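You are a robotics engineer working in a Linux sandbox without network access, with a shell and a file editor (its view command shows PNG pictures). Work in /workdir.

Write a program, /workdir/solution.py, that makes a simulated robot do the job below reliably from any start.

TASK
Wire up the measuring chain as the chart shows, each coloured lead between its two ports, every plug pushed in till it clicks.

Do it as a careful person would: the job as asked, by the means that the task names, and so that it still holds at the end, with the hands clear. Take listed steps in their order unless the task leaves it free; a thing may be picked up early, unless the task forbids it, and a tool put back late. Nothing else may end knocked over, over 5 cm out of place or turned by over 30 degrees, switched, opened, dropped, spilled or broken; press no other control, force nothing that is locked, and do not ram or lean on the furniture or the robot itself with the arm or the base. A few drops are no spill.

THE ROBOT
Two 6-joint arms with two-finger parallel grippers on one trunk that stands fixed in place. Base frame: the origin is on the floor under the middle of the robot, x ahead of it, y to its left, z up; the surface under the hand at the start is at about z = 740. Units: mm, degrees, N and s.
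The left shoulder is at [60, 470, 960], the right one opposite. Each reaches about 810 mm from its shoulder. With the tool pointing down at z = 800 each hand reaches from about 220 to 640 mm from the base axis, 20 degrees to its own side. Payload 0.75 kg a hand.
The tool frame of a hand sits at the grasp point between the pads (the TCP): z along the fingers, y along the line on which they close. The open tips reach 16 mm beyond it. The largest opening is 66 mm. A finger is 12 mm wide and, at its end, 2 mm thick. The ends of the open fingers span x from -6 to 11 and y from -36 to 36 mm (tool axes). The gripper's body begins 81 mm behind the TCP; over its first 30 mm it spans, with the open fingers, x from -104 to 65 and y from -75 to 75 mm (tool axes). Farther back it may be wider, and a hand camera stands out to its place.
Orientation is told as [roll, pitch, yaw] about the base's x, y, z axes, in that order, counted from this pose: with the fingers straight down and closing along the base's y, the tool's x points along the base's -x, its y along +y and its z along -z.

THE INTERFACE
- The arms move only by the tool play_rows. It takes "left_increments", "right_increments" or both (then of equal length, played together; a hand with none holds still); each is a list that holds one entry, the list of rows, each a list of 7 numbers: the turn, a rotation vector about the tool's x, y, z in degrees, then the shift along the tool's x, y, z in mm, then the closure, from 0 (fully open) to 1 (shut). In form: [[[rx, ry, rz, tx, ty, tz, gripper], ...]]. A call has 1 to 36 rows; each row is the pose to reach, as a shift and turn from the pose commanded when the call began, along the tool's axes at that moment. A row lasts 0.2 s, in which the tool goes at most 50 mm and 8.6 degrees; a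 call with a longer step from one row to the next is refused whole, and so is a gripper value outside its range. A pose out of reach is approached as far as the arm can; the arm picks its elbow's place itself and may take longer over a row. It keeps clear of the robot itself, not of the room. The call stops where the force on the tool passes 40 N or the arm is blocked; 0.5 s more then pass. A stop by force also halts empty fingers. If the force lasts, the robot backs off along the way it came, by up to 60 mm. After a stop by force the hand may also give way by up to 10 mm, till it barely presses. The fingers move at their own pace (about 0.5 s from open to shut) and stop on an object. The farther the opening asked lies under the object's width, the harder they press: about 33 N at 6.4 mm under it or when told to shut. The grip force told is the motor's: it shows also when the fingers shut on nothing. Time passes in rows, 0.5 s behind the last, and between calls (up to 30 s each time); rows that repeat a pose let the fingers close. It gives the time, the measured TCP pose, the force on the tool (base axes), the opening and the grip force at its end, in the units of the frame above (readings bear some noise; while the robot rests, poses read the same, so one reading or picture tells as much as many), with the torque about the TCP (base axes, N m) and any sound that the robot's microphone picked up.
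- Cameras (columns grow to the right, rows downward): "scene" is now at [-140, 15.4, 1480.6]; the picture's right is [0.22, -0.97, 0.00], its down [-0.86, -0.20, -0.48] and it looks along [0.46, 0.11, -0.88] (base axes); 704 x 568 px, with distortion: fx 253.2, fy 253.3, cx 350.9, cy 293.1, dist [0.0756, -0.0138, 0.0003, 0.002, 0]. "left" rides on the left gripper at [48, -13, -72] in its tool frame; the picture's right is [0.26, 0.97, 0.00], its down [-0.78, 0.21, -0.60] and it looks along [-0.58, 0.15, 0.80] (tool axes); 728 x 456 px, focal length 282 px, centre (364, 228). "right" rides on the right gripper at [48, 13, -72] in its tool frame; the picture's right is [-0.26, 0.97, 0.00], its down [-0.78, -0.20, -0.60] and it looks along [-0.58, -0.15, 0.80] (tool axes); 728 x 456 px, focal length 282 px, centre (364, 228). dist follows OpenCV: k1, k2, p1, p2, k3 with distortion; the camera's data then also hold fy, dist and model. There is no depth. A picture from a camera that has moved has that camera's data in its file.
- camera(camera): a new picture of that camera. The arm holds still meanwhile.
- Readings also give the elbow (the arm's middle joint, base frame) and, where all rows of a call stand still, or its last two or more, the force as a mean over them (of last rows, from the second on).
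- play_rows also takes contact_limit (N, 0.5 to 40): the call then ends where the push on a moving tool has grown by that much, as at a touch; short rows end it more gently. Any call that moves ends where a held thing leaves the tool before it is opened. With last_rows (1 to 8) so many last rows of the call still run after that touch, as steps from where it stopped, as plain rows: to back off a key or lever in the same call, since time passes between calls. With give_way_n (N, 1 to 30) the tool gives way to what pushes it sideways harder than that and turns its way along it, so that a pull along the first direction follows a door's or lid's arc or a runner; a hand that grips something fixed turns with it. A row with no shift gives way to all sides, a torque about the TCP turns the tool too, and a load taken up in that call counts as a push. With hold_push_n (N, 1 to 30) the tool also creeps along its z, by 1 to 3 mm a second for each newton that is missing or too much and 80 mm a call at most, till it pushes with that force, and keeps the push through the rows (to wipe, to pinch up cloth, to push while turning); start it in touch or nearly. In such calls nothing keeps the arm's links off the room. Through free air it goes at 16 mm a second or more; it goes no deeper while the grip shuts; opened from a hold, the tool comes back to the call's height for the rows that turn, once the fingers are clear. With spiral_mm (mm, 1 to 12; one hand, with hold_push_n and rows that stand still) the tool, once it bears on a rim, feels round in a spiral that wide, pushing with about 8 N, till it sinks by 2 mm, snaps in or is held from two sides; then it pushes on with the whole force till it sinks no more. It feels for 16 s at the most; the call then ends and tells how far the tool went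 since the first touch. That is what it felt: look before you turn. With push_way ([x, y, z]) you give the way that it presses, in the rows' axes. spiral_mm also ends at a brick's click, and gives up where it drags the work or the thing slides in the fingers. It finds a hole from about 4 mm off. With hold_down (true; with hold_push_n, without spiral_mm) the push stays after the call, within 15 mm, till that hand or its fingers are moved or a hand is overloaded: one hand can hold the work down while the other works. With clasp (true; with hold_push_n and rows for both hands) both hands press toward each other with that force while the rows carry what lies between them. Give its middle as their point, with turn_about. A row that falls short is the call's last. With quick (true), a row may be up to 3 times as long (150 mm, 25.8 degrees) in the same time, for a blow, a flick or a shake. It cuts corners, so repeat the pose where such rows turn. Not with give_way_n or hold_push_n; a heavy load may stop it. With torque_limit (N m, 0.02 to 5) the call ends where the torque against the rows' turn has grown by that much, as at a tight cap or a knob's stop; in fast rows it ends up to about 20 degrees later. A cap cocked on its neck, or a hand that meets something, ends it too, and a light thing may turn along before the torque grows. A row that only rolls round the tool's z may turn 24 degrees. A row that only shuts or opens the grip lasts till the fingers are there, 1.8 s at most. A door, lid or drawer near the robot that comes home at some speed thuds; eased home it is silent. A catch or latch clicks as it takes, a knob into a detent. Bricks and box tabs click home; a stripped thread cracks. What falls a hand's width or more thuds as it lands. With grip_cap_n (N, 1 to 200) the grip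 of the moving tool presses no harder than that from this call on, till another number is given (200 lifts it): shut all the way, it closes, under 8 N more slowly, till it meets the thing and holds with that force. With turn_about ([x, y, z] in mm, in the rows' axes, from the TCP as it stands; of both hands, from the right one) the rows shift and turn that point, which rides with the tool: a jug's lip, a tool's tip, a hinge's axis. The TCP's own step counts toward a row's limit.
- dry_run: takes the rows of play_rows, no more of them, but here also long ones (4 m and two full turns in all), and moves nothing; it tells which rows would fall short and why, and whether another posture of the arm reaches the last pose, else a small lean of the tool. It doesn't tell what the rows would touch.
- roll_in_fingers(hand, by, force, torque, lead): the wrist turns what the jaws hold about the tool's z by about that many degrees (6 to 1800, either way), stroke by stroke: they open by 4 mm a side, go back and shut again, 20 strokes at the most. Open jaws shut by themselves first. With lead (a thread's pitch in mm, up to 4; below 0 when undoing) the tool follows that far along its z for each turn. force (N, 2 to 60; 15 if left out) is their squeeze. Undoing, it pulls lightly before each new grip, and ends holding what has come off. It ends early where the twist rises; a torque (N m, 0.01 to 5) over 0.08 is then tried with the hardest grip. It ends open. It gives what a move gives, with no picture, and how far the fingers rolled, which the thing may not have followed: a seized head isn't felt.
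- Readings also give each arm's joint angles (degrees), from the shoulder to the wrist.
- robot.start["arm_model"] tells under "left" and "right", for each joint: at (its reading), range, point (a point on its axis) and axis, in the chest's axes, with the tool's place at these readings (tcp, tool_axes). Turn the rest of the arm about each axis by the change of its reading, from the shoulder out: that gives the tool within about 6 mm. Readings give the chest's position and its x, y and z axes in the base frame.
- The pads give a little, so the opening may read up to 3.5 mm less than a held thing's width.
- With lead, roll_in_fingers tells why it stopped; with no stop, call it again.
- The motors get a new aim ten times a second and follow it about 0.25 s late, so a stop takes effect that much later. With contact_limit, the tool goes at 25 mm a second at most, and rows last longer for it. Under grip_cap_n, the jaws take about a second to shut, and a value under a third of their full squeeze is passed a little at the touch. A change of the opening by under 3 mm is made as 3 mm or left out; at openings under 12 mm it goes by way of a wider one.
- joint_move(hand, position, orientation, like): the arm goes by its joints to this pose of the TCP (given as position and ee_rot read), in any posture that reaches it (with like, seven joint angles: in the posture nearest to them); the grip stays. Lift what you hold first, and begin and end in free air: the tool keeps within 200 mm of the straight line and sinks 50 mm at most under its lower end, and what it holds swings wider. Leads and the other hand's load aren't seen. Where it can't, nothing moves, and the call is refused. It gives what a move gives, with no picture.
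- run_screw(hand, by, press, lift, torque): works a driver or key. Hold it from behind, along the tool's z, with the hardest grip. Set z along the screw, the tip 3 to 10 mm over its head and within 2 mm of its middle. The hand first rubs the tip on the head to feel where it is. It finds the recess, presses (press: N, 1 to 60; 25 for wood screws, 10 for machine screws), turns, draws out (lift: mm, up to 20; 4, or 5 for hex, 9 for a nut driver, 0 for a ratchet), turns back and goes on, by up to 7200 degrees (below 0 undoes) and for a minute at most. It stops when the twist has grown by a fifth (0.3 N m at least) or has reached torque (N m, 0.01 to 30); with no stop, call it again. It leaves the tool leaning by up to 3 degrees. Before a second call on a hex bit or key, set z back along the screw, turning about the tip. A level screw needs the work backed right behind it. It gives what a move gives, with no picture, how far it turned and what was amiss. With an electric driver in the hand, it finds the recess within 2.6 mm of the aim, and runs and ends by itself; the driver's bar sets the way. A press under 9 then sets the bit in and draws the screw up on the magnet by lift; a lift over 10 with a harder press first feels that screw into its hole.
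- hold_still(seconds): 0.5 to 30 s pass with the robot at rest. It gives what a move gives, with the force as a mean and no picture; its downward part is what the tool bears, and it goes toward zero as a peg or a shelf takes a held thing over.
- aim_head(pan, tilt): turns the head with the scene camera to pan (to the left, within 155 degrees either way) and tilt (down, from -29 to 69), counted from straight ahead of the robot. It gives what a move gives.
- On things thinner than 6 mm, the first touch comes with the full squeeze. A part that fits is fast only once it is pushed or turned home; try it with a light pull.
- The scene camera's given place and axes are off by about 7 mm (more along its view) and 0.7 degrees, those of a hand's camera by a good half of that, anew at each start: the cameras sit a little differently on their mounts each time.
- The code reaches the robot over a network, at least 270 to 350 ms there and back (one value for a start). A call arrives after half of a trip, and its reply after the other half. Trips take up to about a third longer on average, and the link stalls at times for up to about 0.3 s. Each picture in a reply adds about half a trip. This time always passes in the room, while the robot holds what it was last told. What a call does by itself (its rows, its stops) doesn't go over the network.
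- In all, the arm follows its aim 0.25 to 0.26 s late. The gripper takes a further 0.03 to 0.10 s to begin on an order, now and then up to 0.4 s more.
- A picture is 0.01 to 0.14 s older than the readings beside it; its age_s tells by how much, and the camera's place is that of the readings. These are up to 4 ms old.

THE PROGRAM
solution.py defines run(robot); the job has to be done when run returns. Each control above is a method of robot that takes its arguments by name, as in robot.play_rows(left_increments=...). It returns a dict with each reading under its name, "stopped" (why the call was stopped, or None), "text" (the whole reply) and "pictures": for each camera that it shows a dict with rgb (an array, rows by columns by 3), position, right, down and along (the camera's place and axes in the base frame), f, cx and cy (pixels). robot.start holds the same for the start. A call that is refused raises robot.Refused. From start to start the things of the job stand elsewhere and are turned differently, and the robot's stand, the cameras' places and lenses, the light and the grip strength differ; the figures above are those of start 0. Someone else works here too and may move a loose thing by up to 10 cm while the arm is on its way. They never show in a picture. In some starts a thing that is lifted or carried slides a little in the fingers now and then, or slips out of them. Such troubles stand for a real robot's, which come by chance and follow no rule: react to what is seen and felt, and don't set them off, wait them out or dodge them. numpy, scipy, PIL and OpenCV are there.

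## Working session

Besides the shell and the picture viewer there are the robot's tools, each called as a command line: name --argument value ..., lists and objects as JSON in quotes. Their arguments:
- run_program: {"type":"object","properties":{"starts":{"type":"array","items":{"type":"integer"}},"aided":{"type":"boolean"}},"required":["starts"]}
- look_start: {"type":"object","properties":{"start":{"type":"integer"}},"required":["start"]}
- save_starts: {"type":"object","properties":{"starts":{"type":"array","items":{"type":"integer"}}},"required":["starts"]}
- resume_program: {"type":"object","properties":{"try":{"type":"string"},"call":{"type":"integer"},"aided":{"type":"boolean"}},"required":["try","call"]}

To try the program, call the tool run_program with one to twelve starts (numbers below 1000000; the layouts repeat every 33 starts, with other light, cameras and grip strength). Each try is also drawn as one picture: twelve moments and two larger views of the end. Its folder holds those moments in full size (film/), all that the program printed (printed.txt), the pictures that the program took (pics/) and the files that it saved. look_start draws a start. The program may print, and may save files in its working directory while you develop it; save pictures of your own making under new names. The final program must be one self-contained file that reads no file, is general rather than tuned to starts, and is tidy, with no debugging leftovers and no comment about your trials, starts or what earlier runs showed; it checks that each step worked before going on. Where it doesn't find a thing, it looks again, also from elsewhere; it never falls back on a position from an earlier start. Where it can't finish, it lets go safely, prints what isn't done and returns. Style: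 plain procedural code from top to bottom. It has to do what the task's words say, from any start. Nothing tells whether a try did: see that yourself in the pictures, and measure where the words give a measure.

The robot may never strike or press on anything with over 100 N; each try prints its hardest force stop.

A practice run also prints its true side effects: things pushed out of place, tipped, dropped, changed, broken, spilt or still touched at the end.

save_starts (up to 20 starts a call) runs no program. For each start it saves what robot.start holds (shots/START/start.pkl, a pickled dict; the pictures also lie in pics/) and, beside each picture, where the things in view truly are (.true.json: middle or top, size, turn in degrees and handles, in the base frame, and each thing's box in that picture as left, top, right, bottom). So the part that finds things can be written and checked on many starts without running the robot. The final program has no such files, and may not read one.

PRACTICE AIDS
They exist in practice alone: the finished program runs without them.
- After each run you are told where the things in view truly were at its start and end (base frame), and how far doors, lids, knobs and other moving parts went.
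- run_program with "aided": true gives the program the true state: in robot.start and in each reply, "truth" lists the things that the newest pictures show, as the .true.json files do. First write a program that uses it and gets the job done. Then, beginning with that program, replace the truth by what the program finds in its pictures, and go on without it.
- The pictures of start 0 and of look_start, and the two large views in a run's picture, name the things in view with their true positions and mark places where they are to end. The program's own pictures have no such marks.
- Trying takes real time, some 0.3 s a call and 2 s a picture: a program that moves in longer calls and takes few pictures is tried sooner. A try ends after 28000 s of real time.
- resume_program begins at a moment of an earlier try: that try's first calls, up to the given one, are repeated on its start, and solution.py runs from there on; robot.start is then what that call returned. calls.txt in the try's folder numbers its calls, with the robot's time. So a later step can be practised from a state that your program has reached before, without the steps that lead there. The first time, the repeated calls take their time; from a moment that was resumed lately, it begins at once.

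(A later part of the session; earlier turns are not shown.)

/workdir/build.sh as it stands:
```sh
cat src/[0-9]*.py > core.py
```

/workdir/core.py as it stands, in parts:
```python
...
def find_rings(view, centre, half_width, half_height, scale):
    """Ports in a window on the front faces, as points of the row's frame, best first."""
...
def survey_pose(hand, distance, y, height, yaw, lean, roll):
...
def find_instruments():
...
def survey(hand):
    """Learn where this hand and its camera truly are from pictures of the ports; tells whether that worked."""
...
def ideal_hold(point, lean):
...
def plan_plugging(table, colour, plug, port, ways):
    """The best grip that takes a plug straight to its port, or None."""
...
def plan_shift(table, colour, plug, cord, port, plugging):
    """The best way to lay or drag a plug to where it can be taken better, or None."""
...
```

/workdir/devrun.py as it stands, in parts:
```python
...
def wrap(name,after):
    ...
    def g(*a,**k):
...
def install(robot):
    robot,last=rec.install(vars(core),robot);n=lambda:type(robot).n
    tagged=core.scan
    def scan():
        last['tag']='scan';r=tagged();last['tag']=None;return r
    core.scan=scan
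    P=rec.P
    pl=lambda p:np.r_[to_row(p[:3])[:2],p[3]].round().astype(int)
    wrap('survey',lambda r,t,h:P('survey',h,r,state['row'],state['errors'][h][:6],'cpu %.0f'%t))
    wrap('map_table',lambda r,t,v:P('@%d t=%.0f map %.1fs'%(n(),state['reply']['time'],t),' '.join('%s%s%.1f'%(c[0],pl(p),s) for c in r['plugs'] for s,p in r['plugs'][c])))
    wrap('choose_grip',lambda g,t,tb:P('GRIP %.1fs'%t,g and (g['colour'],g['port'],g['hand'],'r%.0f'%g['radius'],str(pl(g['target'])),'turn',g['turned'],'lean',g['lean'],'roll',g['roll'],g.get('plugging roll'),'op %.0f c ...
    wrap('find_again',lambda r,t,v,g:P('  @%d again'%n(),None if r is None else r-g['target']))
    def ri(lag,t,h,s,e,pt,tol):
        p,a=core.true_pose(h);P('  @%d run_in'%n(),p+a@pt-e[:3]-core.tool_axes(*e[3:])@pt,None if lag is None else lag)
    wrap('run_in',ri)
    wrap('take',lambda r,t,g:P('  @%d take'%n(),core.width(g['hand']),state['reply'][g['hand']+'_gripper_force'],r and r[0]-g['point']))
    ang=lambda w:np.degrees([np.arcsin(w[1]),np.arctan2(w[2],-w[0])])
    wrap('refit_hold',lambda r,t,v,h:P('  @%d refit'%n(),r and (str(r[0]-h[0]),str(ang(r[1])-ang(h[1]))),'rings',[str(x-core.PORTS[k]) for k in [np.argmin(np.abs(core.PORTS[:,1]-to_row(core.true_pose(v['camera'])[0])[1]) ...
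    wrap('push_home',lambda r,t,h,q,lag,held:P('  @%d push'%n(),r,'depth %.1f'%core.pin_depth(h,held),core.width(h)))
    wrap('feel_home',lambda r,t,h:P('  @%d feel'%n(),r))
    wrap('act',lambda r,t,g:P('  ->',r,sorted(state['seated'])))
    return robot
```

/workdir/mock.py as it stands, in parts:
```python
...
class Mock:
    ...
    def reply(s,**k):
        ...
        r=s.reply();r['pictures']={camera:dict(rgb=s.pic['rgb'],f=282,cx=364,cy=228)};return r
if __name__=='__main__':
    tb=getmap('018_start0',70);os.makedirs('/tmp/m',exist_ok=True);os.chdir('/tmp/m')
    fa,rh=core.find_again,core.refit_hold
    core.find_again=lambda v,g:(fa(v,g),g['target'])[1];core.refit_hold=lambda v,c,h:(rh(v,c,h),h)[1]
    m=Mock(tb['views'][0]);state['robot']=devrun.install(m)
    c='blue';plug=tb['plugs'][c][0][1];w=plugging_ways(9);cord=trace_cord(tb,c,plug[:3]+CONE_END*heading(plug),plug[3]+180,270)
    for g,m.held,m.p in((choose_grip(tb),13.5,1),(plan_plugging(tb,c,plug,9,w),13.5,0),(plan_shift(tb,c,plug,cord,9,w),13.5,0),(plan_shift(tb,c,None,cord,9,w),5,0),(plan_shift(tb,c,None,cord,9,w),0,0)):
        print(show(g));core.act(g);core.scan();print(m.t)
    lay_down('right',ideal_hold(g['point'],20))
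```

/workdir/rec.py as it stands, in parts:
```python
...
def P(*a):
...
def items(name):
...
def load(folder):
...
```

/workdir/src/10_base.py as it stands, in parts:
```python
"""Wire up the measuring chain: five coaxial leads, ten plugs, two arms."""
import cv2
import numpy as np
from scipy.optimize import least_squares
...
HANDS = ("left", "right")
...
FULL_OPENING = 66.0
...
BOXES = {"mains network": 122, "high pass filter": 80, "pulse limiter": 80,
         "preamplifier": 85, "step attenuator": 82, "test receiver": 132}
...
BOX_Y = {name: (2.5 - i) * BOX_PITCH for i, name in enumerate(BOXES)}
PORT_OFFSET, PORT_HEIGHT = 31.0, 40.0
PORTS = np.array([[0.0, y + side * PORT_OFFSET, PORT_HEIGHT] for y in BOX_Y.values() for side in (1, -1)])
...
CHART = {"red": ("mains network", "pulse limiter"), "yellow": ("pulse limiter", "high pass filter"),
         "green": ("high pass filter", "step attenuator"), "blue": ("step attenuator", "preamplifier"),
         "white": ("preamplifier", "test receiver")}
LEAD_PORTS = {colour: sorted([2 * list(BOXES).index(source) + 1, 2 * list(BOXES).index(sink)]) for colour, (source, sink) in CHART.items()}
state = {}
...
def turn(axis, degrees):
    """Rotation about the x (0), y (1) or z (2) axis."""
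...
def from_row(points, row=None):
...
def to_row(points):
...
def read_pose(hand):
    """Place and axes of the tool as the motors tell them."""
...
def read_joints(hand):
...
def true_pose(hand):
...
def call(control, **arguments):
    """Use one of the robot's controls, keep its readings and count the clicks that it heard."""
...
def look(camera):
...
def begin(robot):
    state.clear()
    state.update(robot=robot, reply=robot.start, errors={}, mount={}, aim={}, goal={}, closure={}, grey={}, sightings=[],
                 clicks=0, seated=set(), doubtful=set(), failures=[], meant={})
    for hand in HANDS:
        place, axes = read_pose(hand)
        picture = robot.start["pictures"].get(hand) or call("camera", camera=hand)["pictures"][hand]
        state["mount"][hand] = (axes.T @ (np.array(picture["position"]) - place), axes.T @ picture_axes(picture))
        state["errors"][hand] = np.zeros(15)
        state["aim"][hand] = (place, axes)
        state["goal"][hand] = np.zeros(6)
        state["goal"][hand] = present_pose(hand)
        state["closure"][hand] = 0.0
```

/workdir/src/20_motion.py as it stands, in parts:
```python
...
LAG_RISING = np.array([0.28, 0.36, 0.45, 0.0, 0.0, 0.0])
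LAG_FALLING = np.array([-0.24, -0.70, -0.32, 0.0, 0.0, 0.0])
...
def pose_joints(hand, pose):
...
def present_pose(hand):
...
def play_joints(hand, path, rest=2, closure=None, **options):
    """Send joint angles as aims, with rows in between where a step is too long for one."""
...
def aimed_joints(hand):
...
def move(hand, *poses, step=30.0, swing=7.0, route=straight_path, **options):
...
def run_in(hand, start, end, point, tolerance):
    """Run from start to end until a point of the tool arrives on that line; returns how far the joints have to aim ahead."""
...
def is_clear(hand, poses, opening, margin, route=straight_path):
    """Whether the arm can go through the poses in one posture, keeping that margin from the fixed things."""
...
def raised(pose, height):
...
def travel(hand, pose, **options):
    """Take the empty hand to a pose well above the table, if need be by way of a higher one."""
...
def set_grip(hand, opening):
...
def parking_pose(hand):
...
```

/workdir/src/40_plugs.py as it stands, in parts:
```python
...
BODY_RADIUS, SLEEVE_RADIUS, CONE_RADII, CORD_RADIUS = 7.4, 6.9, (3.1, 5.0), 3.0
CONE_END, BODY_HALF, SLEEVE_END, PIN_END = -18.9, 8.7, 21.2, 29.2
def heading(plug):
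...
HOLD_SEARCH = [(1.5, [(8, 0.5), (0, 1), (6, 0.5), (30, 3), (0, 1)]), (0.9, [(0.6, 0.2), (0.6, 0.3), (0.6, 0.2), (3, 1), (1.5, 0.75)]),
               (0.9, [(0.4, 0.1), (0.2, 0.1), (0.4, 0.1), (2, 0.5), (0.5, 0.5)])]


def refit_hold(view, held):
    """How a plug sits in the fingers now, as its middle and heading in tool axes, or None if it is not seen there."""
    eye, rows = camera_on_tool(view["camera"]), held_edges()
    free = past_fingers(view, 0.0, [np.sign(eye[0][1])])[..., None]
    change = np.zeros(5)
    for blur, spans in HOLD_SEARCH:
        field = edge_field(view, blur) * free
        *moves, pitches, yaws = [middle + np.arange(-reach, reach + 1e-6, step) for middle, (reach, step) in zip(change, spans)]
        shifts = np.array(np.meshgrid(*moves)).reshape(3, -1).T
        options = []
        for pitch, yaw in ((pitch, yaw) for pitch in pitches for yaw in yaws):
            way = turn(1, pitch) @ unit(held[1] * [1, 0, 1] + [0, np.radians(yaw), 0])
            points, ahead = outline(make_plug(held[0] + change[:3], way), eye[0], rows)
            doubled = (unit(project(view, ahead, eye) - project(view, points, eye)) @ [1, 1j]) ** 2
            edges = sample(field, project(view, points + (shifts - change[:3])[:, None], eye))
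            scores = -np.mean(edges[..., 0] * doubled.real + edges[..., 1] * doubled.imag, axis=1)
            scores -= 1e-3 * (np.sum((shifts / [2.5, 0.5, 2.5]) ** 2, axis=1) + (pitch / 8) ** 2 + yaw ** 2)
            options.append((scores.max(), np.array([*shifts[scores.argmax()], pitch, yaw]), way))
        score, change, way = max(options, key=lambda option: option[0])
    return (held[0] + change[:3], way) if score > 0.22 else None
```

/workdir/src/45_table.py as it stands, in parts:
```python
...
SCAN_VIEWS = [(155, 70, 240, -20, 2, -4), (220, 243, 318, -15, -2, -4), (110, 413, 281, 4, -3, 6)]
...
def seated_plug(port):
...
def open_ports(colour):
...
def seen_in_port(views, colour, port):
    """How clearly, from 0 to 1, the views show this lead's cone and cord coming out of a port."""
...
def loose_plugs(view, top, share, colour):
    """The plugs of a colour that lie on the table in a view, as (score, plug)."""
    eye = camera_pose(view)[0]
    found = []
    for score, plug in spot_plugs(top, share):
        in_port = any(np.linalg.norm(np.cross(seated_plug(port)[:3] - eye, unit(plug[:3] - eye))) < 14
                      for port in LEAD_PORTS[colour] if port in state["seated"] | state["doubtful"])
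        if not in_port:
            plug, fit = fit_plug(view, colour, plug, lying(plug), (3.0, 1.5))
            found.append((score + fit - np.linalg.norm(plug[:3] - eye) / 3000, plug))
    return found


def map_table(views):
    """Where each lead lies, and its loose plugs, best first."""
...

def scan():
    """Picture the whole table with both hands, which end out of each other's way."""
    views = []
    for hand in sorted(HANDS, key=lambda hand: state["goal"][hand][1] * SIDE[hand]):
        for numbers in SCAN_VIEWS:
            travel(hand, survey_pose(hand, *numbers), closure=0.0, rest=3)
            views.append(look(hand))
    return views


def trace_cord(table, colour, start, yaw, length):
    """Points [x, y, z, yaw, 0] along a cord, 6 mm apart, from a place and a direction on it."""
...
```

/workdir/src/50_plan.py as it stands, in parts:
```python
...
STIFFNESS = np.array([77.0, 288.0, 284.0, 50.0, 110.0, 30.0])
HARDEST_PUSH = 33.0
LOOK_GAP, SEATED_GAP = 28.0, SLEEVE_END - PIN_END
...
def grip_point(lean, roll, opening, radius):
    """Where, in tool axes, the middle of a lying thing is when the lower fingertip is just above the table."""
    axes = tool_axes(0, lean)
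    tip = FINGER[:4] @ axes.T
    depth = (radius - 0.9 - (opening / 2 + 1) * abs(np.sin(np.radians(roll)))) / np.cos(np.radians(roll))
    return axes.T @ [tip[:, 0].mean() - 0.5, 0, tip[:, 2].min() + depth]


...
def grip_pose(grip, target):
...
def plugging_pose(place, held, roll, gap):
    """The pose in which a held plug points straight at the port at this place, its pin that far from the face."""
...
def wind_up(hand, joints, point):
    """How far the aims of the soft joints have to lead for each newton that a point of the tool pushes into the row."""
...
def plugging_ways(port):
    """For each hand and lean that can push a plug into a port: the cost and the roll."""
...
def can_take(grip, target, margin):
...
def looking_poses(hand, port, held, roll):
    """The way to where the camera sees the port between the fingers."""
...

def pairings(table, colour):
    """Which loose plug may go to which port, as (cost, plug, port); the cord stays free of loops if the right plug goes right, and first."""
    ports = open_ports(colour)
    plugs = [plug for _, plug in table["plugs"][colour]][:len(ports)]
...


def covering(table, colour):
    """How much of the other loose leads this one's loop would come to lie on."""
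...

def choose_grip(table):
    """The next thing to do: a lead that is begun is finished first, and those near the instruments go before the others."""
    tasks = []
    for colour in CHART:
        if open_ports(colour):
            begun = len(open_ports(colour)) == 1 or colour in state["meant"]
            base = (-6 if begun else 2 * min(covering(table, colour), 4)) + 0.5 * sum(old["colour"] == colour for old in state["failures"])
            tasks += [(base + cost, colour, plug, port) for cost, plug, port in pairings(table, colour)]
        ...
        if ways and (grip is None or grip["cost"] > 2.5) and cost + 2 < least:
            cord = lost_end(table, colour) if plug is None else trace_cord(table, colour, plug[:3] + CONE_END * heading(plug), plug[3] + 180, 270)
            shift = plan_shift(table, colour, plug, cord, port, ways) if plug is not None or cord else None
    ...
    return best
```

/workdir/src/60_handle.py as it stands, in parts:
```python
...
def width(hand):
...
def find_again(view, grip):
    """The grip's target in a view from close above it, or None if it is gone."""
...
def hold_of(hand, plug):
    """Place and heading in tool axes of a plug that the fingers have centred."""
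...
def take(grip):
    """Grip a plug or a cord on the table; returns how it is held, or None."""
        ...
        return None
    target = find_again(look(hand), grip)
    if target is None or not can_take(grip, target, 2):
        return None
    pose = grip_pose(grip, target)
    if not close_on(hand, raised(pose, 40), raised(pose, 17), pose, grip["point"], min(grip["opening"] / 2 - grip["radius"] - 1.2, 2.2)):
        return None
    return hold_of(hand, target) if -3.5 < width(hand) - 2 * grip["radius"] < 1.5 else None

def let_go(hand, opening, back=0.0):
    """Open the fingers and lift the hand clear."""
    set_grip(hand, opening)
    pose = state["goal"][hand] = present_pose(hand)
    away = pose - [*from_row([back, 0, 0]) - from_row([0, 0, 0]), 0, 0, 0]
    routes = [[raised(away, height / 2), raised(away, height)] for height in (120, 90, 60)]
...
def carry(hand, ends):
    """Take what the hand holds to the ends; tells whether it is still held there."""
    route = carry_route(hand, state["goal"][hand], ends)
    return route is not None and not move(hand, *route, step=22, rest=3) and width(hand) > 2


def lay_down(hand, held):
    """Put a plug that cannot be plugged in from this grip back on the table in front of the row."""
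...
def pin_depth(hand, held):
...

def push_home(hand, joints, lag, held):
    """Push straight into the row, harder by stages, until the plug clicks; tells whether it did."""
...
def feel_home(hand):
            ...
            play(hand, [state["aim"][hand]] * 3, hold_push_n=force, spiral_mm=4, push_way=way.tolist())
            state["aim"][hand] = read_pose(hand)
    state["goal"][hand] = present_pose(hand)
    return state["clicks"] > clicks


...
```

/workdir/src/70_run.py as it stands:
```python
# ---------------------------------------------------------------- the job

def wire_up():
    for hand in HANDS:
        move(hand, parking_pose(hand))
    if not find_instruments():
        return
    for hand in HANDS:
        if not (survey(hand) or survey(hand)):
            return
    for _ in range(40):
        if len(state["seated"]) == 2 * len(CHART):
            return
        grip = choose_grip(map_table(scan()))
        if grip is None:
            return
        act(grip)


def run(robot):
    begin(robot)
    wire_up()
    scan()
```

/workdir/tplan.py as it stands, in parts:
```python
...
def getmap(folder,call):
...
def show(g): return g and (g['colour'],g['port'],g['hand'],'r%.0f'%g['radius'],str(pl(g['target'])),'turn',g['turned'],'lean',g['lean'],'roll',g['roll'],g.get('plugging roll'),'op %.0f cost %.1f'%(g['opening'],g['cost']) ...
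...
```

```bash
cd /workdir && cp -r src src_020 && python3 - <<'E'
def edit(p,*pairs):
    s=open(p).read()
    for a,b in pairs:
        if isinstance(a,tuple):
            i=s.index(a[0]);j=s.index(a[1],i) if a[1] else len(s);s=s[:i]+b+s[j:]
        else:
            assert s.count(a)==1,(p,a,s.count(a));s=s.replace(a,b)
    open(p,'w').write(s)
edit('src/10_base.py',("import cv2\n","from itertools import combinations, permutations\n\nimport cv2\n"),("31.0, 40.0","31.0, 42.0"),
("clicks=0, seated=set(), doubtful=set(), failures=[], meant={})","clicks=0, seated=set(), doubtful=set(), clicked=set(), presses=[], failures=[], meant={})"))
edit('src/20_motion.py',(('            state["aim"][hand] = read_pose(hand)\n','            state["goal"][hand] = present_pose(hand)\n'),
'''            state["aim"][hand] = read_pose(hand)
            if not reply["stopped"]:
                call("joint_move", hand=hand, position=reply[hand + "_position"], orientation=reply[hand + "_ee_rot"], like=reply[hand + "_joint angles"])
'''))
edit('src/40_plugs.py',("    return (held[0] + change[:3], way) if score > 0.22 else None","    return (held[0] + change[:3], turn(1, PITCH_BIAS) @ way) if score > 0.22 else None"),
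("(2, 0.5), (0.5, 0.5)])]\n","(2, 0.5), (0.5, 0.5)])]\nPITCH_BIAS = 1.4\n"))
edit('src/45_table.py',('''if port in state["seated"] | state["doubtful"])''','''if port in state["seated"])'''),
("            found.append((score + fit - np.linalg.norm(plug[:3] - eye) / 3000, plug))",
'''            denied = sum(old.get("unseen", False) and np.linalg.norm(old["target"][:2] - plug[:2]) < 8 for old in state["failures"])
            found.append((score + fit - np.linalg.norm(plug[:3] - eye) / 3000 - 0.2 * denied, plug))'''),
('''def scan():
    """Picture the whole table with both hands, which end out of each other's way."""
''','''def scan(aside=0.0):
    """Picture the whole table with both hands, which end out of each other's way."""
'''),("        for numbers in SCAN_VIEWS:\n            travel(hand, survey_pose(hand, *numbers), closure=0.0, rest=3)",
"        for distance, y, *rest in SCAN_VIEWS:\n            travel(hand, survey_pose(hand, distance, y + aside, *rest), closure=0.0, rest=3)"))
edit('src/50_plan.py',("HARDEST_PUSH = 33.0","HARDEST_PUSH = 28.0"),("radius - 0.9 -","radius - 1.3 -"),
(('def pairings','def choose_grip'),'''def cord_of(table, colour, plug, length):
    return trace_cord(table, colour, plug[:3] + CONE_END * heading(plug), plug[3] + 180, length)


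def pairings(table, colour):
    """Which loose plug may go to which port, as (cost, plug, port); the cord stays free of loops if the right plug goes right, and first."""
    ports = open_ports(colour)
    plugs = [plug for _, plug in table["plugs"][colour]][:len(ports)]
    if not plugs:
        return [(3.0, None, ports[-1])]
    if len(ports) == 1:
        return [(0.0, plugs[0], ports[0])]
    if colour in state["meant"]:
        place, port = state["meant"][colour]
        plugs.sort(key=lambda plug: np.linalg.norm(plug[:2] - place[:2]))
        if len(plugs) == 2 or np.linalg.norm(plugs[0][:2] - place[:2]) < 90:
            return [(0.0, plugs[0], port), (12.0, (plugs + [None])[1], sum(ports) - port)]
    if len(plugs) == 1:
        cord = [plugs[0] + [0, 0, 0, 180, 0]] + cord_of(table, colour, plugs[0], 400)
        plugs.insert(int(cord[-1][3] - cord[0][3] > 60), None)
    else:
        plugs.sort(key=lambda plug, way=heading(plugs[0]) + heading(plugs[1]): np.cross(plug[:3], way)[2])
    return [(cost + 2 * any(plug is None for plug in plugs), plug, port) for cost, plug, port in zip((12.0, 0.0), plugs, ports)]


def inside_loop(colour, plug):
    """About how far a plug lies inside the loop that a plugged-in lead makes over the table."""
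    left, right = PORTS[LEAD_PORTS[colour], 1]
    x, y, _ = to_row(plug[:3])
    return 120 * (1 - np.hypot(max(-x - 40, 0) / 150, (2 * y - left - right) / (left - right)))


def hindrance(table, first, second):
    """What it costs the second lead if the first one's loop is there before it: a plug under that cord, or the two linked as in a chain."""
    depths = np.array([inside_loop(first, plug) for _, plug in table["plugs"][second]])
    inside = np.clip(0.5 + depths / 70, 0, 1)
    linked = inside.max(initial=0) * (1 - inside.min(initial=1))
    spans = PORTS[[LEAD_PORTS[first], LEAD_PORTS[second]], 1]
    gap = max(spans[:, 1].max() - spans[:, 0].min(), 0)
    return linked * (3 + gap / 8) + 1.5 * np.sum(np.maximum(1 - np.abs(depths) / 40, 0))


def opening_costs(table):
    """For each loose lead, the hindrances of the best order that begins with it."""
    loose = [colour for colour in CHART if len(open_ports(colour)) == 2]
    costs = {pair: hindrance(table, *pair) for pair in permutations(loose, 2)}
    orders = {order: sum(costs[pair] for pair in combinations(order, 2)) for order in permutations(loose)}
    return {colour: min(cost for order, cost in orders.items() if order[0] == colour) - min(orders.values()) for colour in loose}


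def plan_pressing(port):
    """A grip on a plug that is in its port but may not be home, or None."""
    colour = next(colour for colour in CHART if port in LEAD_PORTS[colour])
    ways = sorted(plugging_ways(port).items(), key=lambda way: way[1][0])
    grips = [{"hand": hand, "colour": colour, "target": seated_plug(port) - [2, 0, 1, 0, 0], "radius": BODY_RADIUS, "turned": 0, "lean": lean, "roll": roll,
              "opening": 34.0, "point": grip_point(lean, 0, 0, BODY_RADIUS), "port": port, "plugging roll": roll} for (hand, lean), (_, roll) in ways]
    grips = [grip for grip in grips if can_take(grip, grip["target"], 2)]
    return grips[state["presses"].count(port) % len(grips)] if grips else None


'''),
('''a lead that is begun is finished first, and those near the instruments go before the others."""
    tasks = []
''','''a lead that is begun is finished first, and the others go in the order that keeps them out of each other's way."""
    tasks, opening = [], opening_costs(table)
'''),("(-6 if begun else 2 * min(covering(table, colour), 4))","(-7 if begun else 1.5 * opening[colour])"),
("trace_cord(table, colour, plug[:3] + CONE_END * heading(plug), plug[3] + 180, 270)","cord_of(table, colour, plug, 270)"))
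edit('src/60_handle.py',
(('    target = find_again(look(hand), grip)\n','    pose = grip_pose(grip, target)\n'),'''    target = grip["target"] if grip["port"] in state["doubtful"] else find_again(look(hand), grip)
    grip["unseen"] = target is None
    if target is None or not can_take(grip, target, 1):
        return None
'''),
('''    return hold_of(hand, target) if -3.5 < width(hand) - 2 * grip["radius"] < 1.5 else None''',
'''    grip["empty"] = width(hand) < 0.5
    least = 11.3 if grip["radius"] == BODY_RADIUS else 0.5
    return hold_of(hand, target) if least <= width(hand) < 2 * grip["radius"] + 1.5 else None'''),
("width(hand) > 2\n","width(hand) >= 0.5\n"),
(('def push_home',None),'''def relax(hand):
    play_joints(hand, np.linspace(aimed_joints(hand), read_joints(hand), 5)[1:], rest=1)
    state["goal"][hand] = present_pose(hand)


def push_home(hand, place, held, roll, lag):
    """Twist the plug to and fro while pushing it in, harder by stages, and once more after its click; tells whether it clicked."""
    clicks, pin = state["clicks"], held[0] + PIN_END * held[1]
    free = [twist for twist in range(-7, 8) if is_clear(hand, [plugging_pose(place, held, roll + twist, SEATED_GAP)], 14, 1.5)] + [0]
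    twists = np.clip(7 * np.sin(np.linspace(0, 2 * np.pi, 11)), min(free), max(free))
    push, before, sideways = 0.0, 4.0, np.zeros(3)
    for stage, force in enumerate((8, 13, 17, 20, 23, HARDEST_PUSH, HARDEST_PUSH)):
        last = state["clicks"] > clicks
        path = np.array([pose_joints(hand, plugging_pose(place + sideways, held, roll + twist, -6.0)) for twist in twists])
        leads = np.array([wind_up(hand, joints, pin) for joints in path[1:]])
        push = min(push + 2 if last else force, MOST_WIND_UP / np.abs(leads).max())
        friction = 0.35 * np.sign(np.diff(path, axis=0)) * (LAG_RISING - LAG_FALLING)
        forces = np.interp(range(10), (-1, 2), (before, push))
        before = 0.0 if play_joints(hand, path[1:] + lag + friction + forces[:, None] * leads, rest=1) else push
        tool, axes = true_pose(hand)
        sideways -= 0.4 * (tool + axes @ pin - place) * [0, 1, 1]
        on_rim = stage == 1 and pin_depth(hand, held) < 3.5 and state["clicks"] == clicks
        if last or on_rim or width(hand) < 10:
            break
    relax(hand)
    return state["clicks"] > clicks


def is_caught(hand, held):
    """Whether the socket holds the plug against a light pull."""
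    joints = read_joints(hand)
    lead = wind_up(hand, joints, held[0] + PIN_END * held[1])
    depth = pin_depth(hand, held)
    play_joints(hand, [joints - force * lead for force in (3, 6, 7)], rest=2)
    relax(hand)
    return width(hand) < 10 or pin_depth(hand, held) > max(depth - 3, 2.5)


def plug_in(grip, held):
    """Take a held plug to its port and push it home. Returns "seated", "doubtful" (in, but no click) or "failed"."""
    hand, port, roll = grip["hand"], grip["port"], grip["plugging roll"]
    if not carry(hand, looking_poses(hand, port, held, roll)):
        return "failed"
    for _ in range(3):
        view = look(hand)
        seen = refit_hold(view, held) if width(hand) > 10 else None
        if seen is None:
            break
        held = seen
        rings = [ring for ring in find_rings(view, PORTS[port], 17, 17, 3.0) if np.linalg.norm(ring - PORTS[port]) < 5]
        place = from_row((rings + [PORTS[port]])[0])
        poses = [plugging_pose(place, held, roll, gap) for gap in (LOOK_GAP, 4.5, -3.0, SEATED_GAP)]
        if not is_clear(hand, poses, 14, 2):
            break
        lag = run_in(hand, poses[0], poses[1], held[0] + PIN_END * held[1], 1.2)
        if lag is not None and abs(width(hand) - view["opening"]) < 2:
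            start, near, touching = (pose_joints(hand, pose) for pose in poses[:3])
            lead = wind_up(hand, touching, held[0] + PIN_END * held[1])
            play_joints(hand, [*np.linspace(near, touching, 4)[1:] + lag, touching + lag + 4 * lead], rest=0)
            if push_home(hand, place, held, roll, lag + np.sign(near - start) * (LAG_FALLING - LAG_RISING) / 2):
                return "seated"
            if is_caught(hand, held):
                return "doubtful"
        move(hand, plugging_pose(from_row(PORTS[port]), held, roll, LOOK_GAP), looking_poses(hand, port, held, roll)[1], step=10, rest=3)
    if width(hand) > 10:
        lay_down(hand, held)
    return "failed"


def press_again(port):
    """Take hold of a plug that may not be home in its port, and push it in."""
    grip = plan_pressing(port)
    state["presses"].append(port)
    if grip is None:
        return
    hand = grip["hand"]
    held = take(grip)
    if held is not None:
        held = refit_hold(look(hand), held) or held
        if push_home(hand, from_row(PORTS[port]), held, grip["roll"], (LAG_RISING + LAG_FALLING) / 2):
            state["clicked"].add(port)
        if port in state["clicked"]:
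            state["seated"].add(port)
            state["doubtful"].discard(port)
    elif grip.get("empty"):
        state["clicked"].discard(port)
        state["doubtful"].discard(port)
    let_go(hand, grip["opening"], 30)


def act(grip):
    """Carry out a grip to its end and note the outcome."""
    hand, colour, port = grip["hand"], grip["colour"], grip["port"]
    held = take(grip)
    outcome = "failed"
    if held is not None and "end" in grip:
        if carry(hand, [raised(grip["end"], 12), grip["end"]]):
            outcome, state["meant"][colour] = "shifted", (grip["place"], port)
    elif held is not None:
        outcome = plug_in(grip, held)
    if outcome == "failed":
        state["failures"].append(grip)
    elif outcome == "seated":
        state["seated"].add(port)
        state["clicked"].add(port)
    elif outcome == "doubtful":
        state["doubtful"].add(port)
    let_go(hand, max(grip["opening"], 2 * grip["radius"] + 10), 30 * (outcome in ("seated", "doubtful")))
    return outcome


'''))
edit('src/50_plan.py',("HARDEST_PUSH = 28.0","HARDEST_PUSH, MOST_WIND_UP = 28.0, 6.9"))
open('src/70_run.py','w').write('''# ---------------------------------------------------------------- the job

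def check_ports(views):
    """Doubt each plug that was home but is no longer seen in its port."""
    for colour, ports in LEAD_PORTS.items():
        for port in set(ports) & state["seated"]:
            if state["presses"].count(port) < MOST_PRESSES and seen_in_port(views, colour, port) < 0.5:
                state["seated"].discard(port)
                state["doubtful"].add(port)


def settle_doubts():
    """Press each doubtful plug again; one that never clicks is left where it is."""
    for port in sorted(state["doubtful"]):
        while port in state["doubtful"] and state["presses"].count(port) < MOST_PRESSES:
            press_again(port)
        if port in state["doubtful"]:
            state["doubtful"].discard(port)
            state["seated"].add(port)
        for hand in HANDS:
            travel(hand, parking_pose(hand))


def wire_up():
    for hand in HANDS:
        move(hand, parking_pose(hand))
    if not find_instruments():
        print("The instruments were not found.")
        return
    for hand in HANDS:
        if not (survey(hand) or survey(hand)):
            print(f"The {hand} hand's camera could not make out the ports.")
            return
    idle = 0
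    for _ in range(MOST_ROUNDS):
        views = scan((0, 30, -25, 55)[idle])
        check_ports(views)
        if state["doubtful"]:
            settle_doubts()
            continue
        if not any(open_ports(colour) for colour in CHART):
            return
        grip = choose_grip(map_table(views))
        idle = idle + 1 if grip is None else 0
        if idle > 3:
            return
        if grip is not None:
            act(grip)


def run(robot):
    begin(robot)
    wire_up()
    for hand in HANDS:
        set_grip(hand, FULL_OPENING)
        move(hand, parking_pose(hand), route=joint_path)
    missing = [(colour, port) for colour, ports in LEAD_PORTS.items() for port in ports if port not in state["clicked"]]
    for colour, port in missing:
        print(f"Not done: the {colour} lead is not clicked into the {list(BOXES)[port // 2]}'s {('input', 'output')[port % 2]}.")
    if not missing:
        print("All ten plugs have clicked home.")
''')
edit('src/70_run.py',("the job\n\n","the job\n\nMOST_ROUNDS, MOST_PRESSES = 60, 4\n\n\n"))
edit('devrun.py',("    def scan():\n        last['tag']='scan';r=tagged()","    def scan(*a):\n        last['tag']='scan';r=tagged(*a)"),
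(("    wrap('push_home'","    wrap('act'"),'''    pj=core.play_joints;log=[]
    def pj2(h,*a,**k):
        c=state['clicks'];r=pj(h,*a,**k)
        if log:
            p,ax=core.true_pose(h);log.append('%s%s%s'%(to_row(p+ax@log[0][0])-to_row(log[0][1]),'B'*bool(r),'*'*(state['clicks']>c)))
        return r
    core.play_joints=pj2;ph=core.push_home
    def ph2(h,place,held,*a):
        log.append((held[0]+core.PIN_END*held[1],place));r=ph(h,place,held,*a);P('  @%d push'%n(),r,len(log)-2,'depths',' '.join(log[1:]));log.clear();return r
    core.push_home=ph2
    wrap('is_caught',lambda r,t,*a:P('  @%d caught'%n(),r))
    wrap('press_again',lambda r,t,p:P('  -> pressed',p,sorted(state['seated']),state['doubtful']))
    wrap('seen_in_port',lambda r,t,v,c,p:r<.7 and P('  inport',c,p,'%.2f'%r))
    wrap('opening_costs',lambda r,t,tb:P('@ order',{k:round(float(v),1) for k,v in r.items()}))
'''))
E
sh build.sh; cat > t1.py <<'E'
from tplan import *
import glob,core
for f in sorted(glob.glob('runs/01[6-9]*')+glob.glob('runs/020*')):
    try: L=rec.load(f);i=[k for k,e in enumerate(L) if e['tag']=='scan'][5]
    except Exception as e: continue
    tb=getmap(f[5:],L[i]['call']);print(f,{k:round(float(v),1) for k,v in opening_costs(tb).items()},show(choose_grip(tb))[:5])
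    print('   ',' '.join('%s>%s %.1f'%(a[0],b[0],h) for a,b in permutations(CHART,2) for h in [hindrance(tb,a,b)] if h>.3))
E
python3 t1.py
```

```text
runs/018_start0 {'red': 1.5, 'yellow': 0.0, 'green': 5.2, 'blue': 2.5, 'white': 11.7} ('yellow', 5, 'right', 'r7', '[-153 -169  110]')
    r>g 1.5 y>b 6.5 g>y 1.0 g>b 3.4 g>w 0.8 b>y 9.0 w>y 11.7
runs/018_start10 {'red': 0.0, 'yellow': 0.0, 'green': 1.1, 'blue': 7.5, 'white': 9.8} ('red', 4, 'left', 'r7', '[-136  432   71]')
    y>g 1.9 g>w 3.0 b>y 7.5 w>y 11.6
runs/019_start0 {'red': 1.5, 'yellow': 0.0, 'green': 5.2, 'blue': 2.4, 'white': 11.7} ('yellow', 5, 'right', 'r7', '[-153 -168  110]')
    r>g 1.5 y>b 6.6 g>y 1.0 g>b 3.4 g>w 0.8 b>y 9.0 w>y 11.7
runs/019_start10 {'red': 0.0, 'yellow': 0.0, 'green': 1.1, 'blue': 7.4, 'white': 9.8} ('red', 4, 'left', 'r7', '[-136  432   71]')
    y>g 1.9 g>w 3.0 b>y 7.4 w>y 11.7
runs/020_start0 {'red': 1.5, 'yellow': 0.0, 'green': 5.2, 'blue': 2.5, 'white': 11.7} ('yellow', 5, 'right', 'r7', '[-153 -169  110]')
    r>g 1.5 y>b 6.6 g>y 1.0 g>b 3.4 g>w 0.8 b>y 9.0 w>y 11.7
runs/020_start10 {'red': 0.0, 'yellow': 0.0, 'green': 1.1, 'blue': 7.5, 'white': 9.7} ('red', 4, 'left', 'r7', '[-136  432   71]')
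    y>g 1.9 g>w 3.0 b>y 7.5 w>y 11.6
```

```bash
cd /workdir && cat > ed.py <<'E'
def edit(p,*pairs):
    p=p if '/' in p or p.endswith('.py') else [f for f in __import__('glob').glob('src/%s*.py'%p)][0]
    s=open(p).read()
    for a,b in pairs:
        if isinstance(a,tuple):
            i=s.index(a[0]);j=s.index(a[1],i) if a[1] else len(s);s=s[:i]+b+s[j:]
        else:
            assert s.count(a)==1,(p,a,s.count(a));s=s.replace(a,b)
    open(p,'w').write(s)
E
python3 - <<'E'
from ed import edit
edit('70',('''            press_again(port)
''','''            press_again(port)
            for hand in HANDS:
                travel(hand, parking_pose(hand))
'''),('''            state["seated"].add(port)
        for hand in HANDS:
            travel(hand, parking_pose(hand))
''','''            state["seated"].add(port)
'''))
edit('60',('''        state["clicked"].discard(port)
''','''        state["presses"] = [other for other in state["presses"] if other != port]
        state["clicked"].discard(port)
'''))
edit('mock.py',(("if __name__",None),'''if __name__=='__main__':
    tb=getmap('018_start0',70);os.makedirs('/tmp/m',exist_ok=True);os.chdir('/tmp/m');state.update(clicked=set(),presses=[],doubtful=set())
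    fa,rh=core.find_again,core.refit_hold
    core.find_again=lambda v,g:(fa(v,g),g['target'])[1];core.refit_hold=lambda v,h:(rh(v,h),h)[1]
    m=Mock(tb['views'][0]);state['robot']=devrun.install(m)
    c='blue';plug=tb['plugs'][c][0][1];w=plugging_ways(9);cord=cord_of(tb,c,plug,270)
    for g,m.held,m.p in ((choose_grip(tb),13.5,1),(plan_plugging(tb,c,plug,9,w),13.5,0),(plan_shift(tb,c,plug,cord,9,w),13.5,0),(plan_shift(tb,c,None,cord,9,w),5,0),(plan_shift(tb,c,None,cord,9,w),0,0)):
        print(show(g));core.act(g);core.scan();print(m.t)
    lay_down('right',ideal_hold(g['point'],20))
    m.held,m.p=13.5,.3
    for p in range(1,11):
        state['doubtful']={p};state['seated']=set(range(1,11))-{p};g=plan_pressing(p);print(p,g and (g['hand'],g['lean'],g['roll']));core.settle_doubts()
    core.begin=lambda r:0;core.find_instruments=lambda:1;core.survey=lambda h:1;m.held=0;core.MOST_ROUNDS=3;core.run(m)
'''))
E
sh build.sh; python3 mock.py 2>&1 | cut -c1-150 | tail -30; grep -c . /tmp/m/trace.txt; grep push /tmp/m/trace.txt | tail -2 | cut -c1-250
cat > solution.py <<'E'
import sys; sys.path.insert(0,'/workdir')
import devrun,core
def run(robot):
    core.run(devrun.install(robot))
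E
cp solution.py devsol.py
```

```text
('yellow', 5, 'right', 'r7', '[-153 -169  110]', 'turn', 0, 'lean', 32, 'roll', 0, 12, 'op 26 cost 1.0', False)
59.40000000000001
('blue', 9, 'right', 'r7', '[-205   69   92]', 'turn', 0, 'lean', 32, 'roll', 7, -12, 'op 22 cost 1.5', False)
218.00000000000006
('blue', 9, 'right', 'r7', '[-205   69   92]', 'turn', 0, 'lean', 15, 'roll', 8, None, 'op 22 cost 3.4', (None, '[-100    0  100]'))
258.6
('blue', 9, 'right', 'r3', '[-204   32  452]', 'turn', 40, 'lean', 20, 'roll', 0, None, 'op 31 cost 6.0', (36, '[-100    0  100]'))
302.2
('blue', 9, 'right', 'r3', '[-204   32  452]', 'turn', 40, 'lean', 20, 'roll', 0, None, 'op 31 cost 6.0', (36, '[-100    0  100]'))
342.4
1 ('left', 32, 24)
2 ('left', 32, 12)
3 ('left', 32, 12)
4 ('left', 32, 0)
5 ('left', 32, 0)
6 ('right', 32, 0)
7 ('right', 32, 0)
8 ('right', 32, -12)
9 ('right', 32, -12)
10 ('right', 32, -24)
Not done: the red lead is not clicked into the mains network's output.
Not done: the red lead is not clicked into the pulse limiter's input.
Not done: the yellow lead is not clicked into the pulse limiter's output.
Not done: the green lead is not clicked into the high pass filter's output.
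Not done: the green lead is not clicked into the step attenuator's input.
Not done: the blue lead is not clicked into the preamplifier's input.
Not done: the blue lead is not clicked into the step attenuator's output.
Not done: the white lead is not clicked into the preamplifier's output.
Not done: the white lead is not clicked into the test receiver's input.
136
  @312 push True 4 depths [16.8 -8.4  7.5] [23.7 -9.6  7.6] [29.4 -9.8  7.1]* [32.6 -8.2  5.5] [32.6 -8.2  5.5]
  @331 push True 7 depths [14.2 -4.6  7.3] [19.5 -4.8  7.5] [23.8 -4.6  7. ] [27.1 -4.2  6.1] [30.4 -4.1  5.6] [35.8 -5.   6.6] [36.1 -3.3  4. ]* [36.1 -3.3  4. ]
```

run_program --starts '[1,2,3,5,6,7]' --aided true

```text
start 1: the program ran to its end; ended at 1278 s after 537 calls; force stops 0; side effects: none; picture: runs/027_start1/film.png
truly, at the start (base frame, mm): red coaxial lead middle [239.0, 195.0, 743.0]; red coaxial plug middle [239.0, 322.0, 747.0], turned 20.0 degrees; red coaxial plug middle [283.0, 314.0, 747.0], turned 58.0 degrees; yellow coaxial lead middle [243.0, -346.0, 743.0]; yellow coaxial plug middle [240.0, -232.0, 747.0], turned 22.0 degrees; yellow coaxial plug middle [283.0, -239.0, 747.0], turned 151.0 degrees; green coaxial lead middle [375.0, 96.0, 743.0]; green coaxial plug middle [360.0, 253.0, 747.0], turned 164.0 degrees; green coaxial plug middle [404.0, 251.0, 747.0], turned 27.0 degrees; blue coaxial lead middle [243.0, -74.0, 743.0]; blue coaxial plug middle [228.0, 40.0, 747.0], turned 118.0 degrees; blue coaxial plug middle [272.0, 37.0, 747.0], turned 147.0 degrees; white coaxial lead middle [373.0, -261.0, 743.0]; white coaxial plug middle [347.0, -137.0, 747.0], turned 162.0 degrees; white coaxial plug middle [391.0, -135.0, 747.0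], turned 30.0 degrees; wiring chart middle [713.0, -132.0, 898.0], turned -93.0 degrees
truly, at the end (base frame, mm): red coaxial lead middle [316.0, 129.0, 762.0]; red coaxial plug middle [430.0, 238.0, 782.0], turned -88.0 degrees; red coaxial plug middle [430.0, 21.0, 782.0], turned -82.0 degrees; yellow coaxial lead middle [329.0, 63.0, 764.0]; yellow coaxial plug middle [430.0, 161.0, 782.0], turned 86.0 degrees; yellow coaxial plug middle [430.0, -41.0, 782.0], turned -86.0 degrees; green coaxial lead middle [301.0, -79.0, 759.0]; green coaxial plug middle [430.0, 99.0, 782.0], turned 79.0 degrees; green coaxial plug middle [429.0, -259.0, 782.0], turned -85.0 degrees; blue coaxial lead middle [328.0, -219.0, 764.0]; blue coaxial plug middle [430.0, -119.0, 782.0], turned -88.0 degrees; blue coaxial plug middle [429.0, -321.0, 782.0], turned -90.0 degrees; white coaxial lead middle [315.0, -291.0, 761.0]; white coaxial plug middle [430.0, -182.0, 782.0], turned -86.0 degrees; white coaxial plug middle [429.0, -398.0, 782.0], turned -89.0 degrees
All ten plugs have clicked home.

start 2: the program ran to its end; ended at 1696 s after 771 calls; force stops 0; side effects: none; picture: runs/027_start2/film.png
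truly, at the start (base frame, mm): red coaxial lead middle [345.0, 359.0, 743.0]; red coaxial plug middle [383.0, 480.0, 747.0], turned 3.0 degrees; red coaxial plug middle [422.0, 459.0, 747.0], turned 38.0 degrees; yellow coaxial lead middle [334.0, -255.0, 743.0]; yellow coaxial plug middle [291.0, -149.0, 747.0], turned 48.0 degrees; yellow coaxial plug middle [334.0, -141.0, 748.0], turned 36.0 degrees; green coaxial lead middle [395.0, 202.0, 743.0]; green coaxial plug middle [407.0, 359.0, 747.0], turned 154.0 degrees; green coaxial plug middle [450.0, 350.0, 747.0], turned 17.0 degrees; blue coaxial lead middle [337.0, -62.0, 743.0]; blue coaxial plug middle [336.0, 38.0, 747.0], turned 164.0 degrees; blue coaxial plug middle [380.0, 38.0, 747.0], turned 154.0 degrees; white coaxial lead middle [453.0, -197.0, 743.0]; white coaxial plug middle [400.0, -86.0, 748.0], turned -175.0 degrees; white coaxial plug middle [440.0, -69.0, 747.0], turned 34.0 degrees
truly, at the end (base frame, mm): red coaxial lead middle [366.0, 238.0, 761.0]; red coaxial plug middle [480.0, 339.0, 782.0], turned 88.0 degrees; red coaxial plug middle [479.0, 122.0, 782.0], turned -79.0 degrees; yellow coaxial lead middle [396.0, 155.0, 773.0]; yellow coaxial plug middle [480.0, 261.0, 782.0], turned 90.0 degrees; yellow coaxial plug middle [479.0, 60.0, 782.0], turned 85.0 degrees; green coaxial lead middle [354.0, 26.0, 760.0]; green coaxial plug middle [479.0, 198.0, 781.0], turned 88.0 degrees; green coaxial plug middle [479.0, -159.0, 782.0], turned 85.0 degrees; blue coaxial lead middle [390.0, -140.0, 767.0]; blue coaxial plug middle [480.0, -20.0, 782.0], turned -88.0 degrees; blue coaxial plug middle [479.0, -222.0, 782.0], turned 6.0 degrees; white coaxial lead middle [374.0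, -184.0, 761.0]; white coaxial plug middle [480.0, -82.0, 782.0], turned 89.0 degrees; white coaxial plug middle [480.0, -299.0, 782.0], turned 92.0 degrees
All ten plugs have clicked home.

start 3: the program ran to its end; ended at 2958 s after 1356 calls; force stops 1, the hardest at 46 N; side effects: none; picture: runs/027_start3/film.png
truly, at the start (base frame, mm): red coaxial lead middle [385.0, 224.0, 743.0]; red coaxial plug middle [363.0, 330.0, 747.0], turned 80.0 degrees; red coaxial plug middle [401.0, 352.0, 747.0], turned 52.0 degrees; yellow coaxial lead middle [298.0, -342.0, 743.0]; yellow coaxial plug middle [248.0, -240.0, 747.0], turned 46.0 degrees; yellow coaxial plug middle [290.0, -228.0, 747.0], turned 176.0 degrees; green coaxial lead middle [426.0, 82.0, 743.0]; green coaxial plug middle [410.0, 240.0, 747.0], turned 172.0 degrees; green coaxial plug middle [454.0, 238.0, 747.0], turned 30.0 degrees; blue coaxial lead middle [281.0, -94.0, 743.0]; blue coaxial plug middle [285.0, 20.0, 747.0], turned 109.0 degrees; blue coaxial plug middle [328.0, 10.0, 747.0], turned 137.0 degrees; white coaxial lead middle [433.0, -224.0, 743.0]; white coaxial plug middle [402.0, -101.0, 747.0], turned 164.0 degrees; white coaxial plug middle [446.0, -98.0, 747.0], turned 32.0 degrees
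truly, at the end (base frame, mm): red coaxial lead middle [371.0, 147.0, 764.0]; red coaxial plug middle [480.0, 238.0, 782.0], turned 93.0 degrees; red coaxial plug middle [479.0, 21.0, 782.0], turned -93.0 degrees; yellow coaxial lead middle [287.0, -31.0, 744.0]; yellow coaxial plug middle [479.0, -41.0, 781.0], turned -58.0 degrees; green coaxial lead middle [441.0, -113.0, 782.0]; green coaxial plug middle [480.0, 98.0, 781.0], turned 91.0 degrees; green coaxial plug middle [479.0, -260.0, 782.0], turned -88.0 degrees; blue coaxial lead middle [378.0, -218.0, 766.0]; blue coaxial plug middle [480.0, -119.0, 782.0], turned 103.0 degrees; blue coaxial plug middle [479.0, -320.0, 782.0], turned -95.0 degrees; white coaxial lead middle [365.0, -290.0, 761.0]; white coaxial plug middle [480.0, -181.0, 782.0], turned -77.0 degrees; white coaxial plug middle [479.0, -399.0, 782.0], turned -89.0 degrees
Not done: the yellow lead is not clicked into the high pass filter's input.

start 5: the program ran to its end; ended at 1003 s after 424 calls; force stops 0; side effects: none; picture: runs/027_start5/film.png
truly, at the start (base frame, mm): red coaxial lead middle [377.0, 275.0, 743.0]; red coaxial plug middle [393.0, 400.0, 747.0], turned 7.0 degrees; red coaxial plug middle [435.0, 388.0, 747.0], turned 106.0 degrees; yellow coaxial lead middle [268.0, -352.0, 743.0]; yellow coaxial plug middle [285.0, -239.0, 747.0], turned 5.0 degrees; yellow coaxial plug middle [327.0, -254.0, 747.0], turned 144.0 degrees; green coaxial lead middle [359.0, 87.0, 744.0]; green coaxial plug middle [389.0, 246.0, 747.0], turned 148.0 degrees; green coaxial plug middle [428.0, 224.0, 747.0], turned -12.0 degrees; blue coaxial lead middle [302.0, -136.0, 743.0]; blue coaxial plug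 middle [261.0, -29.0, 747.0], turned 114.0 degrees; blue coaxial plug middle [304.0, -22.0, 747.0], turned 142.0 degrees; white coaxial lead middle [439.0, -303.0, 743.0]; white coaxial plug middle [411.0, -179.0, 747.0], turned 163.0 degrees; white coaxial plug middle [455.0, -177.0, 747.0], turned 31.0 degrees; wiring chart middle [767.0, -55.0, 898.0], turned -100.0 degrees
truly, at the end (base frame, mm): red coaxial lead middle [366.0, 130.0, 764.0]; red coaxial plug middle [480.0, 239.0, 783.0], turned 122.0 degrees; red coaxial plug middle [479.0, 22.0, 782.0], turned 89.0 degrees; yellow coaxial lead middle [378.0, 59.0, 763.0]; yellow coaxial plug middle [479.0, 160.0, 783.0], turned -91.0 degrees; yellow coaxial plug middle [479.0, -41.0, 782.0], turned 82.0 degrees; green coaxial lead middle [351.0, -85.0, 760.0]; green coaxial plug middle [480.0, 99.0, 782.0], turned 88.0 degrees; green coaxial plug middle [480.0, -259.0, 782.0], turned 88.0 degrees; blue coaxial lead middle [377.0, -220.0, 765.0]; blue coaxial plug middle [479.0, -120.0, 782.0], turned -99.0 degrees; blue coaxial plug middle [479.0, -321.0, 782.0], turned 85.0 degrees; white coaxial lead middle [366.0, -291.0, 762.0]; white coaxial plug middle [480.0, -181.0, 782.0], turned -89.0 degrees; white coaxial plug middle [479.0, -399.0, 782.0], turned -89.0 degrees
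All ten plugs have clicked home.

start 6: the program ran to its end; ended at 1575 s after 675 calls; force stops 0; side effects: none; picture: runs/027_start6/film.png
truly, at the start (base frame, mm): red coaxial lead middle [371.0, 216.0, 743.0]; red coaxial plug middle [352.0, 328.0, 747.0], turned 73.0 degrees; red coaxial plug middle [393.0, 344.0, 747.0], turned 44.0 degrees; yellow coaxial lead middle [288.0, -380.0, 743.0]; yellow coaxial plug middle [270.0, -267.0, 747.0], turned 30.0 degrees; yellow coaxial plug middle [314.0, -268.0, 747.0], turned 159.0 degrees; green coaxial lead middle [446.0, 11.0, 743.0]; green coaxial plug middle [402.0, 159.0, 747.0], turned -171.0 degrees; green coaxial plug middle [445.0, 171.0, 747.0], turned 36.0 degrees; blue coaxial lead middle [335.0, -139.0, 743.0]; blue coaxial plug middle [317.0, -25.0, 747.0], turned 128.0 degrees; blue coaxial plug middle [361.0, -27.0, 747.0], turned 145.0 degrees; white coaxial lead middle [414.0, -260.0, 743.0]; white coaxial plug middle [398.0, -135.0, 747.0], turned 158.0 degrees; white coaxial plug middle [442.0, -137.0, 747.0], turned 24.0 degrees
truly, at the end (base frame, mm): red coaxial lead middle [369.0, 142.0, 760.0]; red coaxial plug middle [480.0, 238.0, 782.0], turned 87.0 degrees; red coaxial plug middle [480.0, 21.0, 782.0], turned -86.0 degrees; yellow coaxial lead middle [411.0, 85.0, 775.0]; yellow coaxial plug middle [480.0, 161.0, 782.0], turned -91.0 degrees; yellow coaxial plug middle [479.0, -40.0, 782.0], turned 80.0 degrees; green coaxial lead middle [453.0, -106.0, 771.0]; green coaxial plug middle [480.0, 98.0, 782.0], turned 94.0 degrees; green coaxial plug middle [479.0, -260.0, 782.0], turned -89.0 degrees; blue coaxial lead middle [379.0, -236.0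, 770.0]; blue coaxial plug middle [479.0, -120.0, 782.0], turned -82.0 degrees; blue coaxial plug middle [479.0, -321.0, 781.0], turned -84.0 degrees; white coaxial lead middle [380.0, -284.0, 769.0]; white coaxial plug middle [480.0, -181.0, 782.0], turned 90.0 degrees; white coaxial plug middle [479.0, -398.0, 782.0], turned -101.0 degrees
All ten plugs have clicked home.

start 7: the program ran to its end; ended at 2637 s after 1191 calls; force stops 1, the hardest at 43 N; side effects: none; picture: runs/027_start7/film.png
truly, at the start (base frame, mm): red coaxial lead middle [272.0, 221.0, 743.0]; red coaxial plug middle [238.0, 343.0, 747.0], turned 35.0 degrees; red coaxial plug middle [282.0, 347.0, 747.0], turned 73.0 degrees; yellow coaxial lead middle [337.0, -300.0, 743.0]; yellow coaxial plug middle [292.0, -195.0, 747.0], turned 35.0 degrees; yellow coaxial plug middle [335.0, -186.0, 747.0], turned 176.0 degrees; green coaxial lead middle [413.0, 113.0, 743.0]; green coaxial plug middle [407.0, 271.0, 747.0], turned 154.0 degrees; green coaxial plug middle [451.0, 266.0, 747.0], turned 49.0 degrees; blue coaxial lead middle [387.0, -136.0, 743.0]; blue coaxial plug middle [355.0, -26.0, 747.0], turned 67.0 degrees; blue coaxial plug middle [399.0, -23.0, 748.0], turned 127.0 degrees; white coaxial lead middle [438.0, -253.0, 744.0]; white coaxial plug middle [383.0, -138.0, 748.0], turned -85.0 degrees; white coaxial plug middle [429.0, -127.0, 747.0], turned -179.0 degrees
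truly, at the end (base frame, mm): red coaxial lead middle [391.0, 130.0, 764.0]; red coaxial plug middle [479.0, 288.0, 782.0], turned -69.0 degrees; red coaxial plug middle [479.0, 70.0, 781.0], turned -70.0 degrees; yellow coaxial lead middle [436.0, 145.0, 821.0]; yellow coaxial plug middle [480.0, 212.0, 782.0], turned 87.0 degrees; yellow coaxial plug middle [477.0, 10.0, 782.0], turned 82.0 degrees; green coaxial lead middle [425.0, -10.0, 774.0]; green coaxial plug middle [479.0, -208.0, 782.0], turned -95.0 degrees; green coaxial plug middle [480.0, 148.0, 782.0], turned -67.0 degrees; blue coaxial lead middle [406.0, -211.0, 764.0]; blue coaxial plug middle [479.0, -70.0, 782.0], turned -88.0 degrees; blue coaxial plug middle [479.0, -272.0, 782.0], turned -82.0 degrees; white coaxial lead middle [367.0, -230.0, 761.0]; white coaxial plug middle [480.0, -132.0, 782.0], turned 86.0 degrees; white coaxial plug middle [479.0, -348.0, 782.0], turned -24.0 degrees
All ten plugs have clicked home.
```

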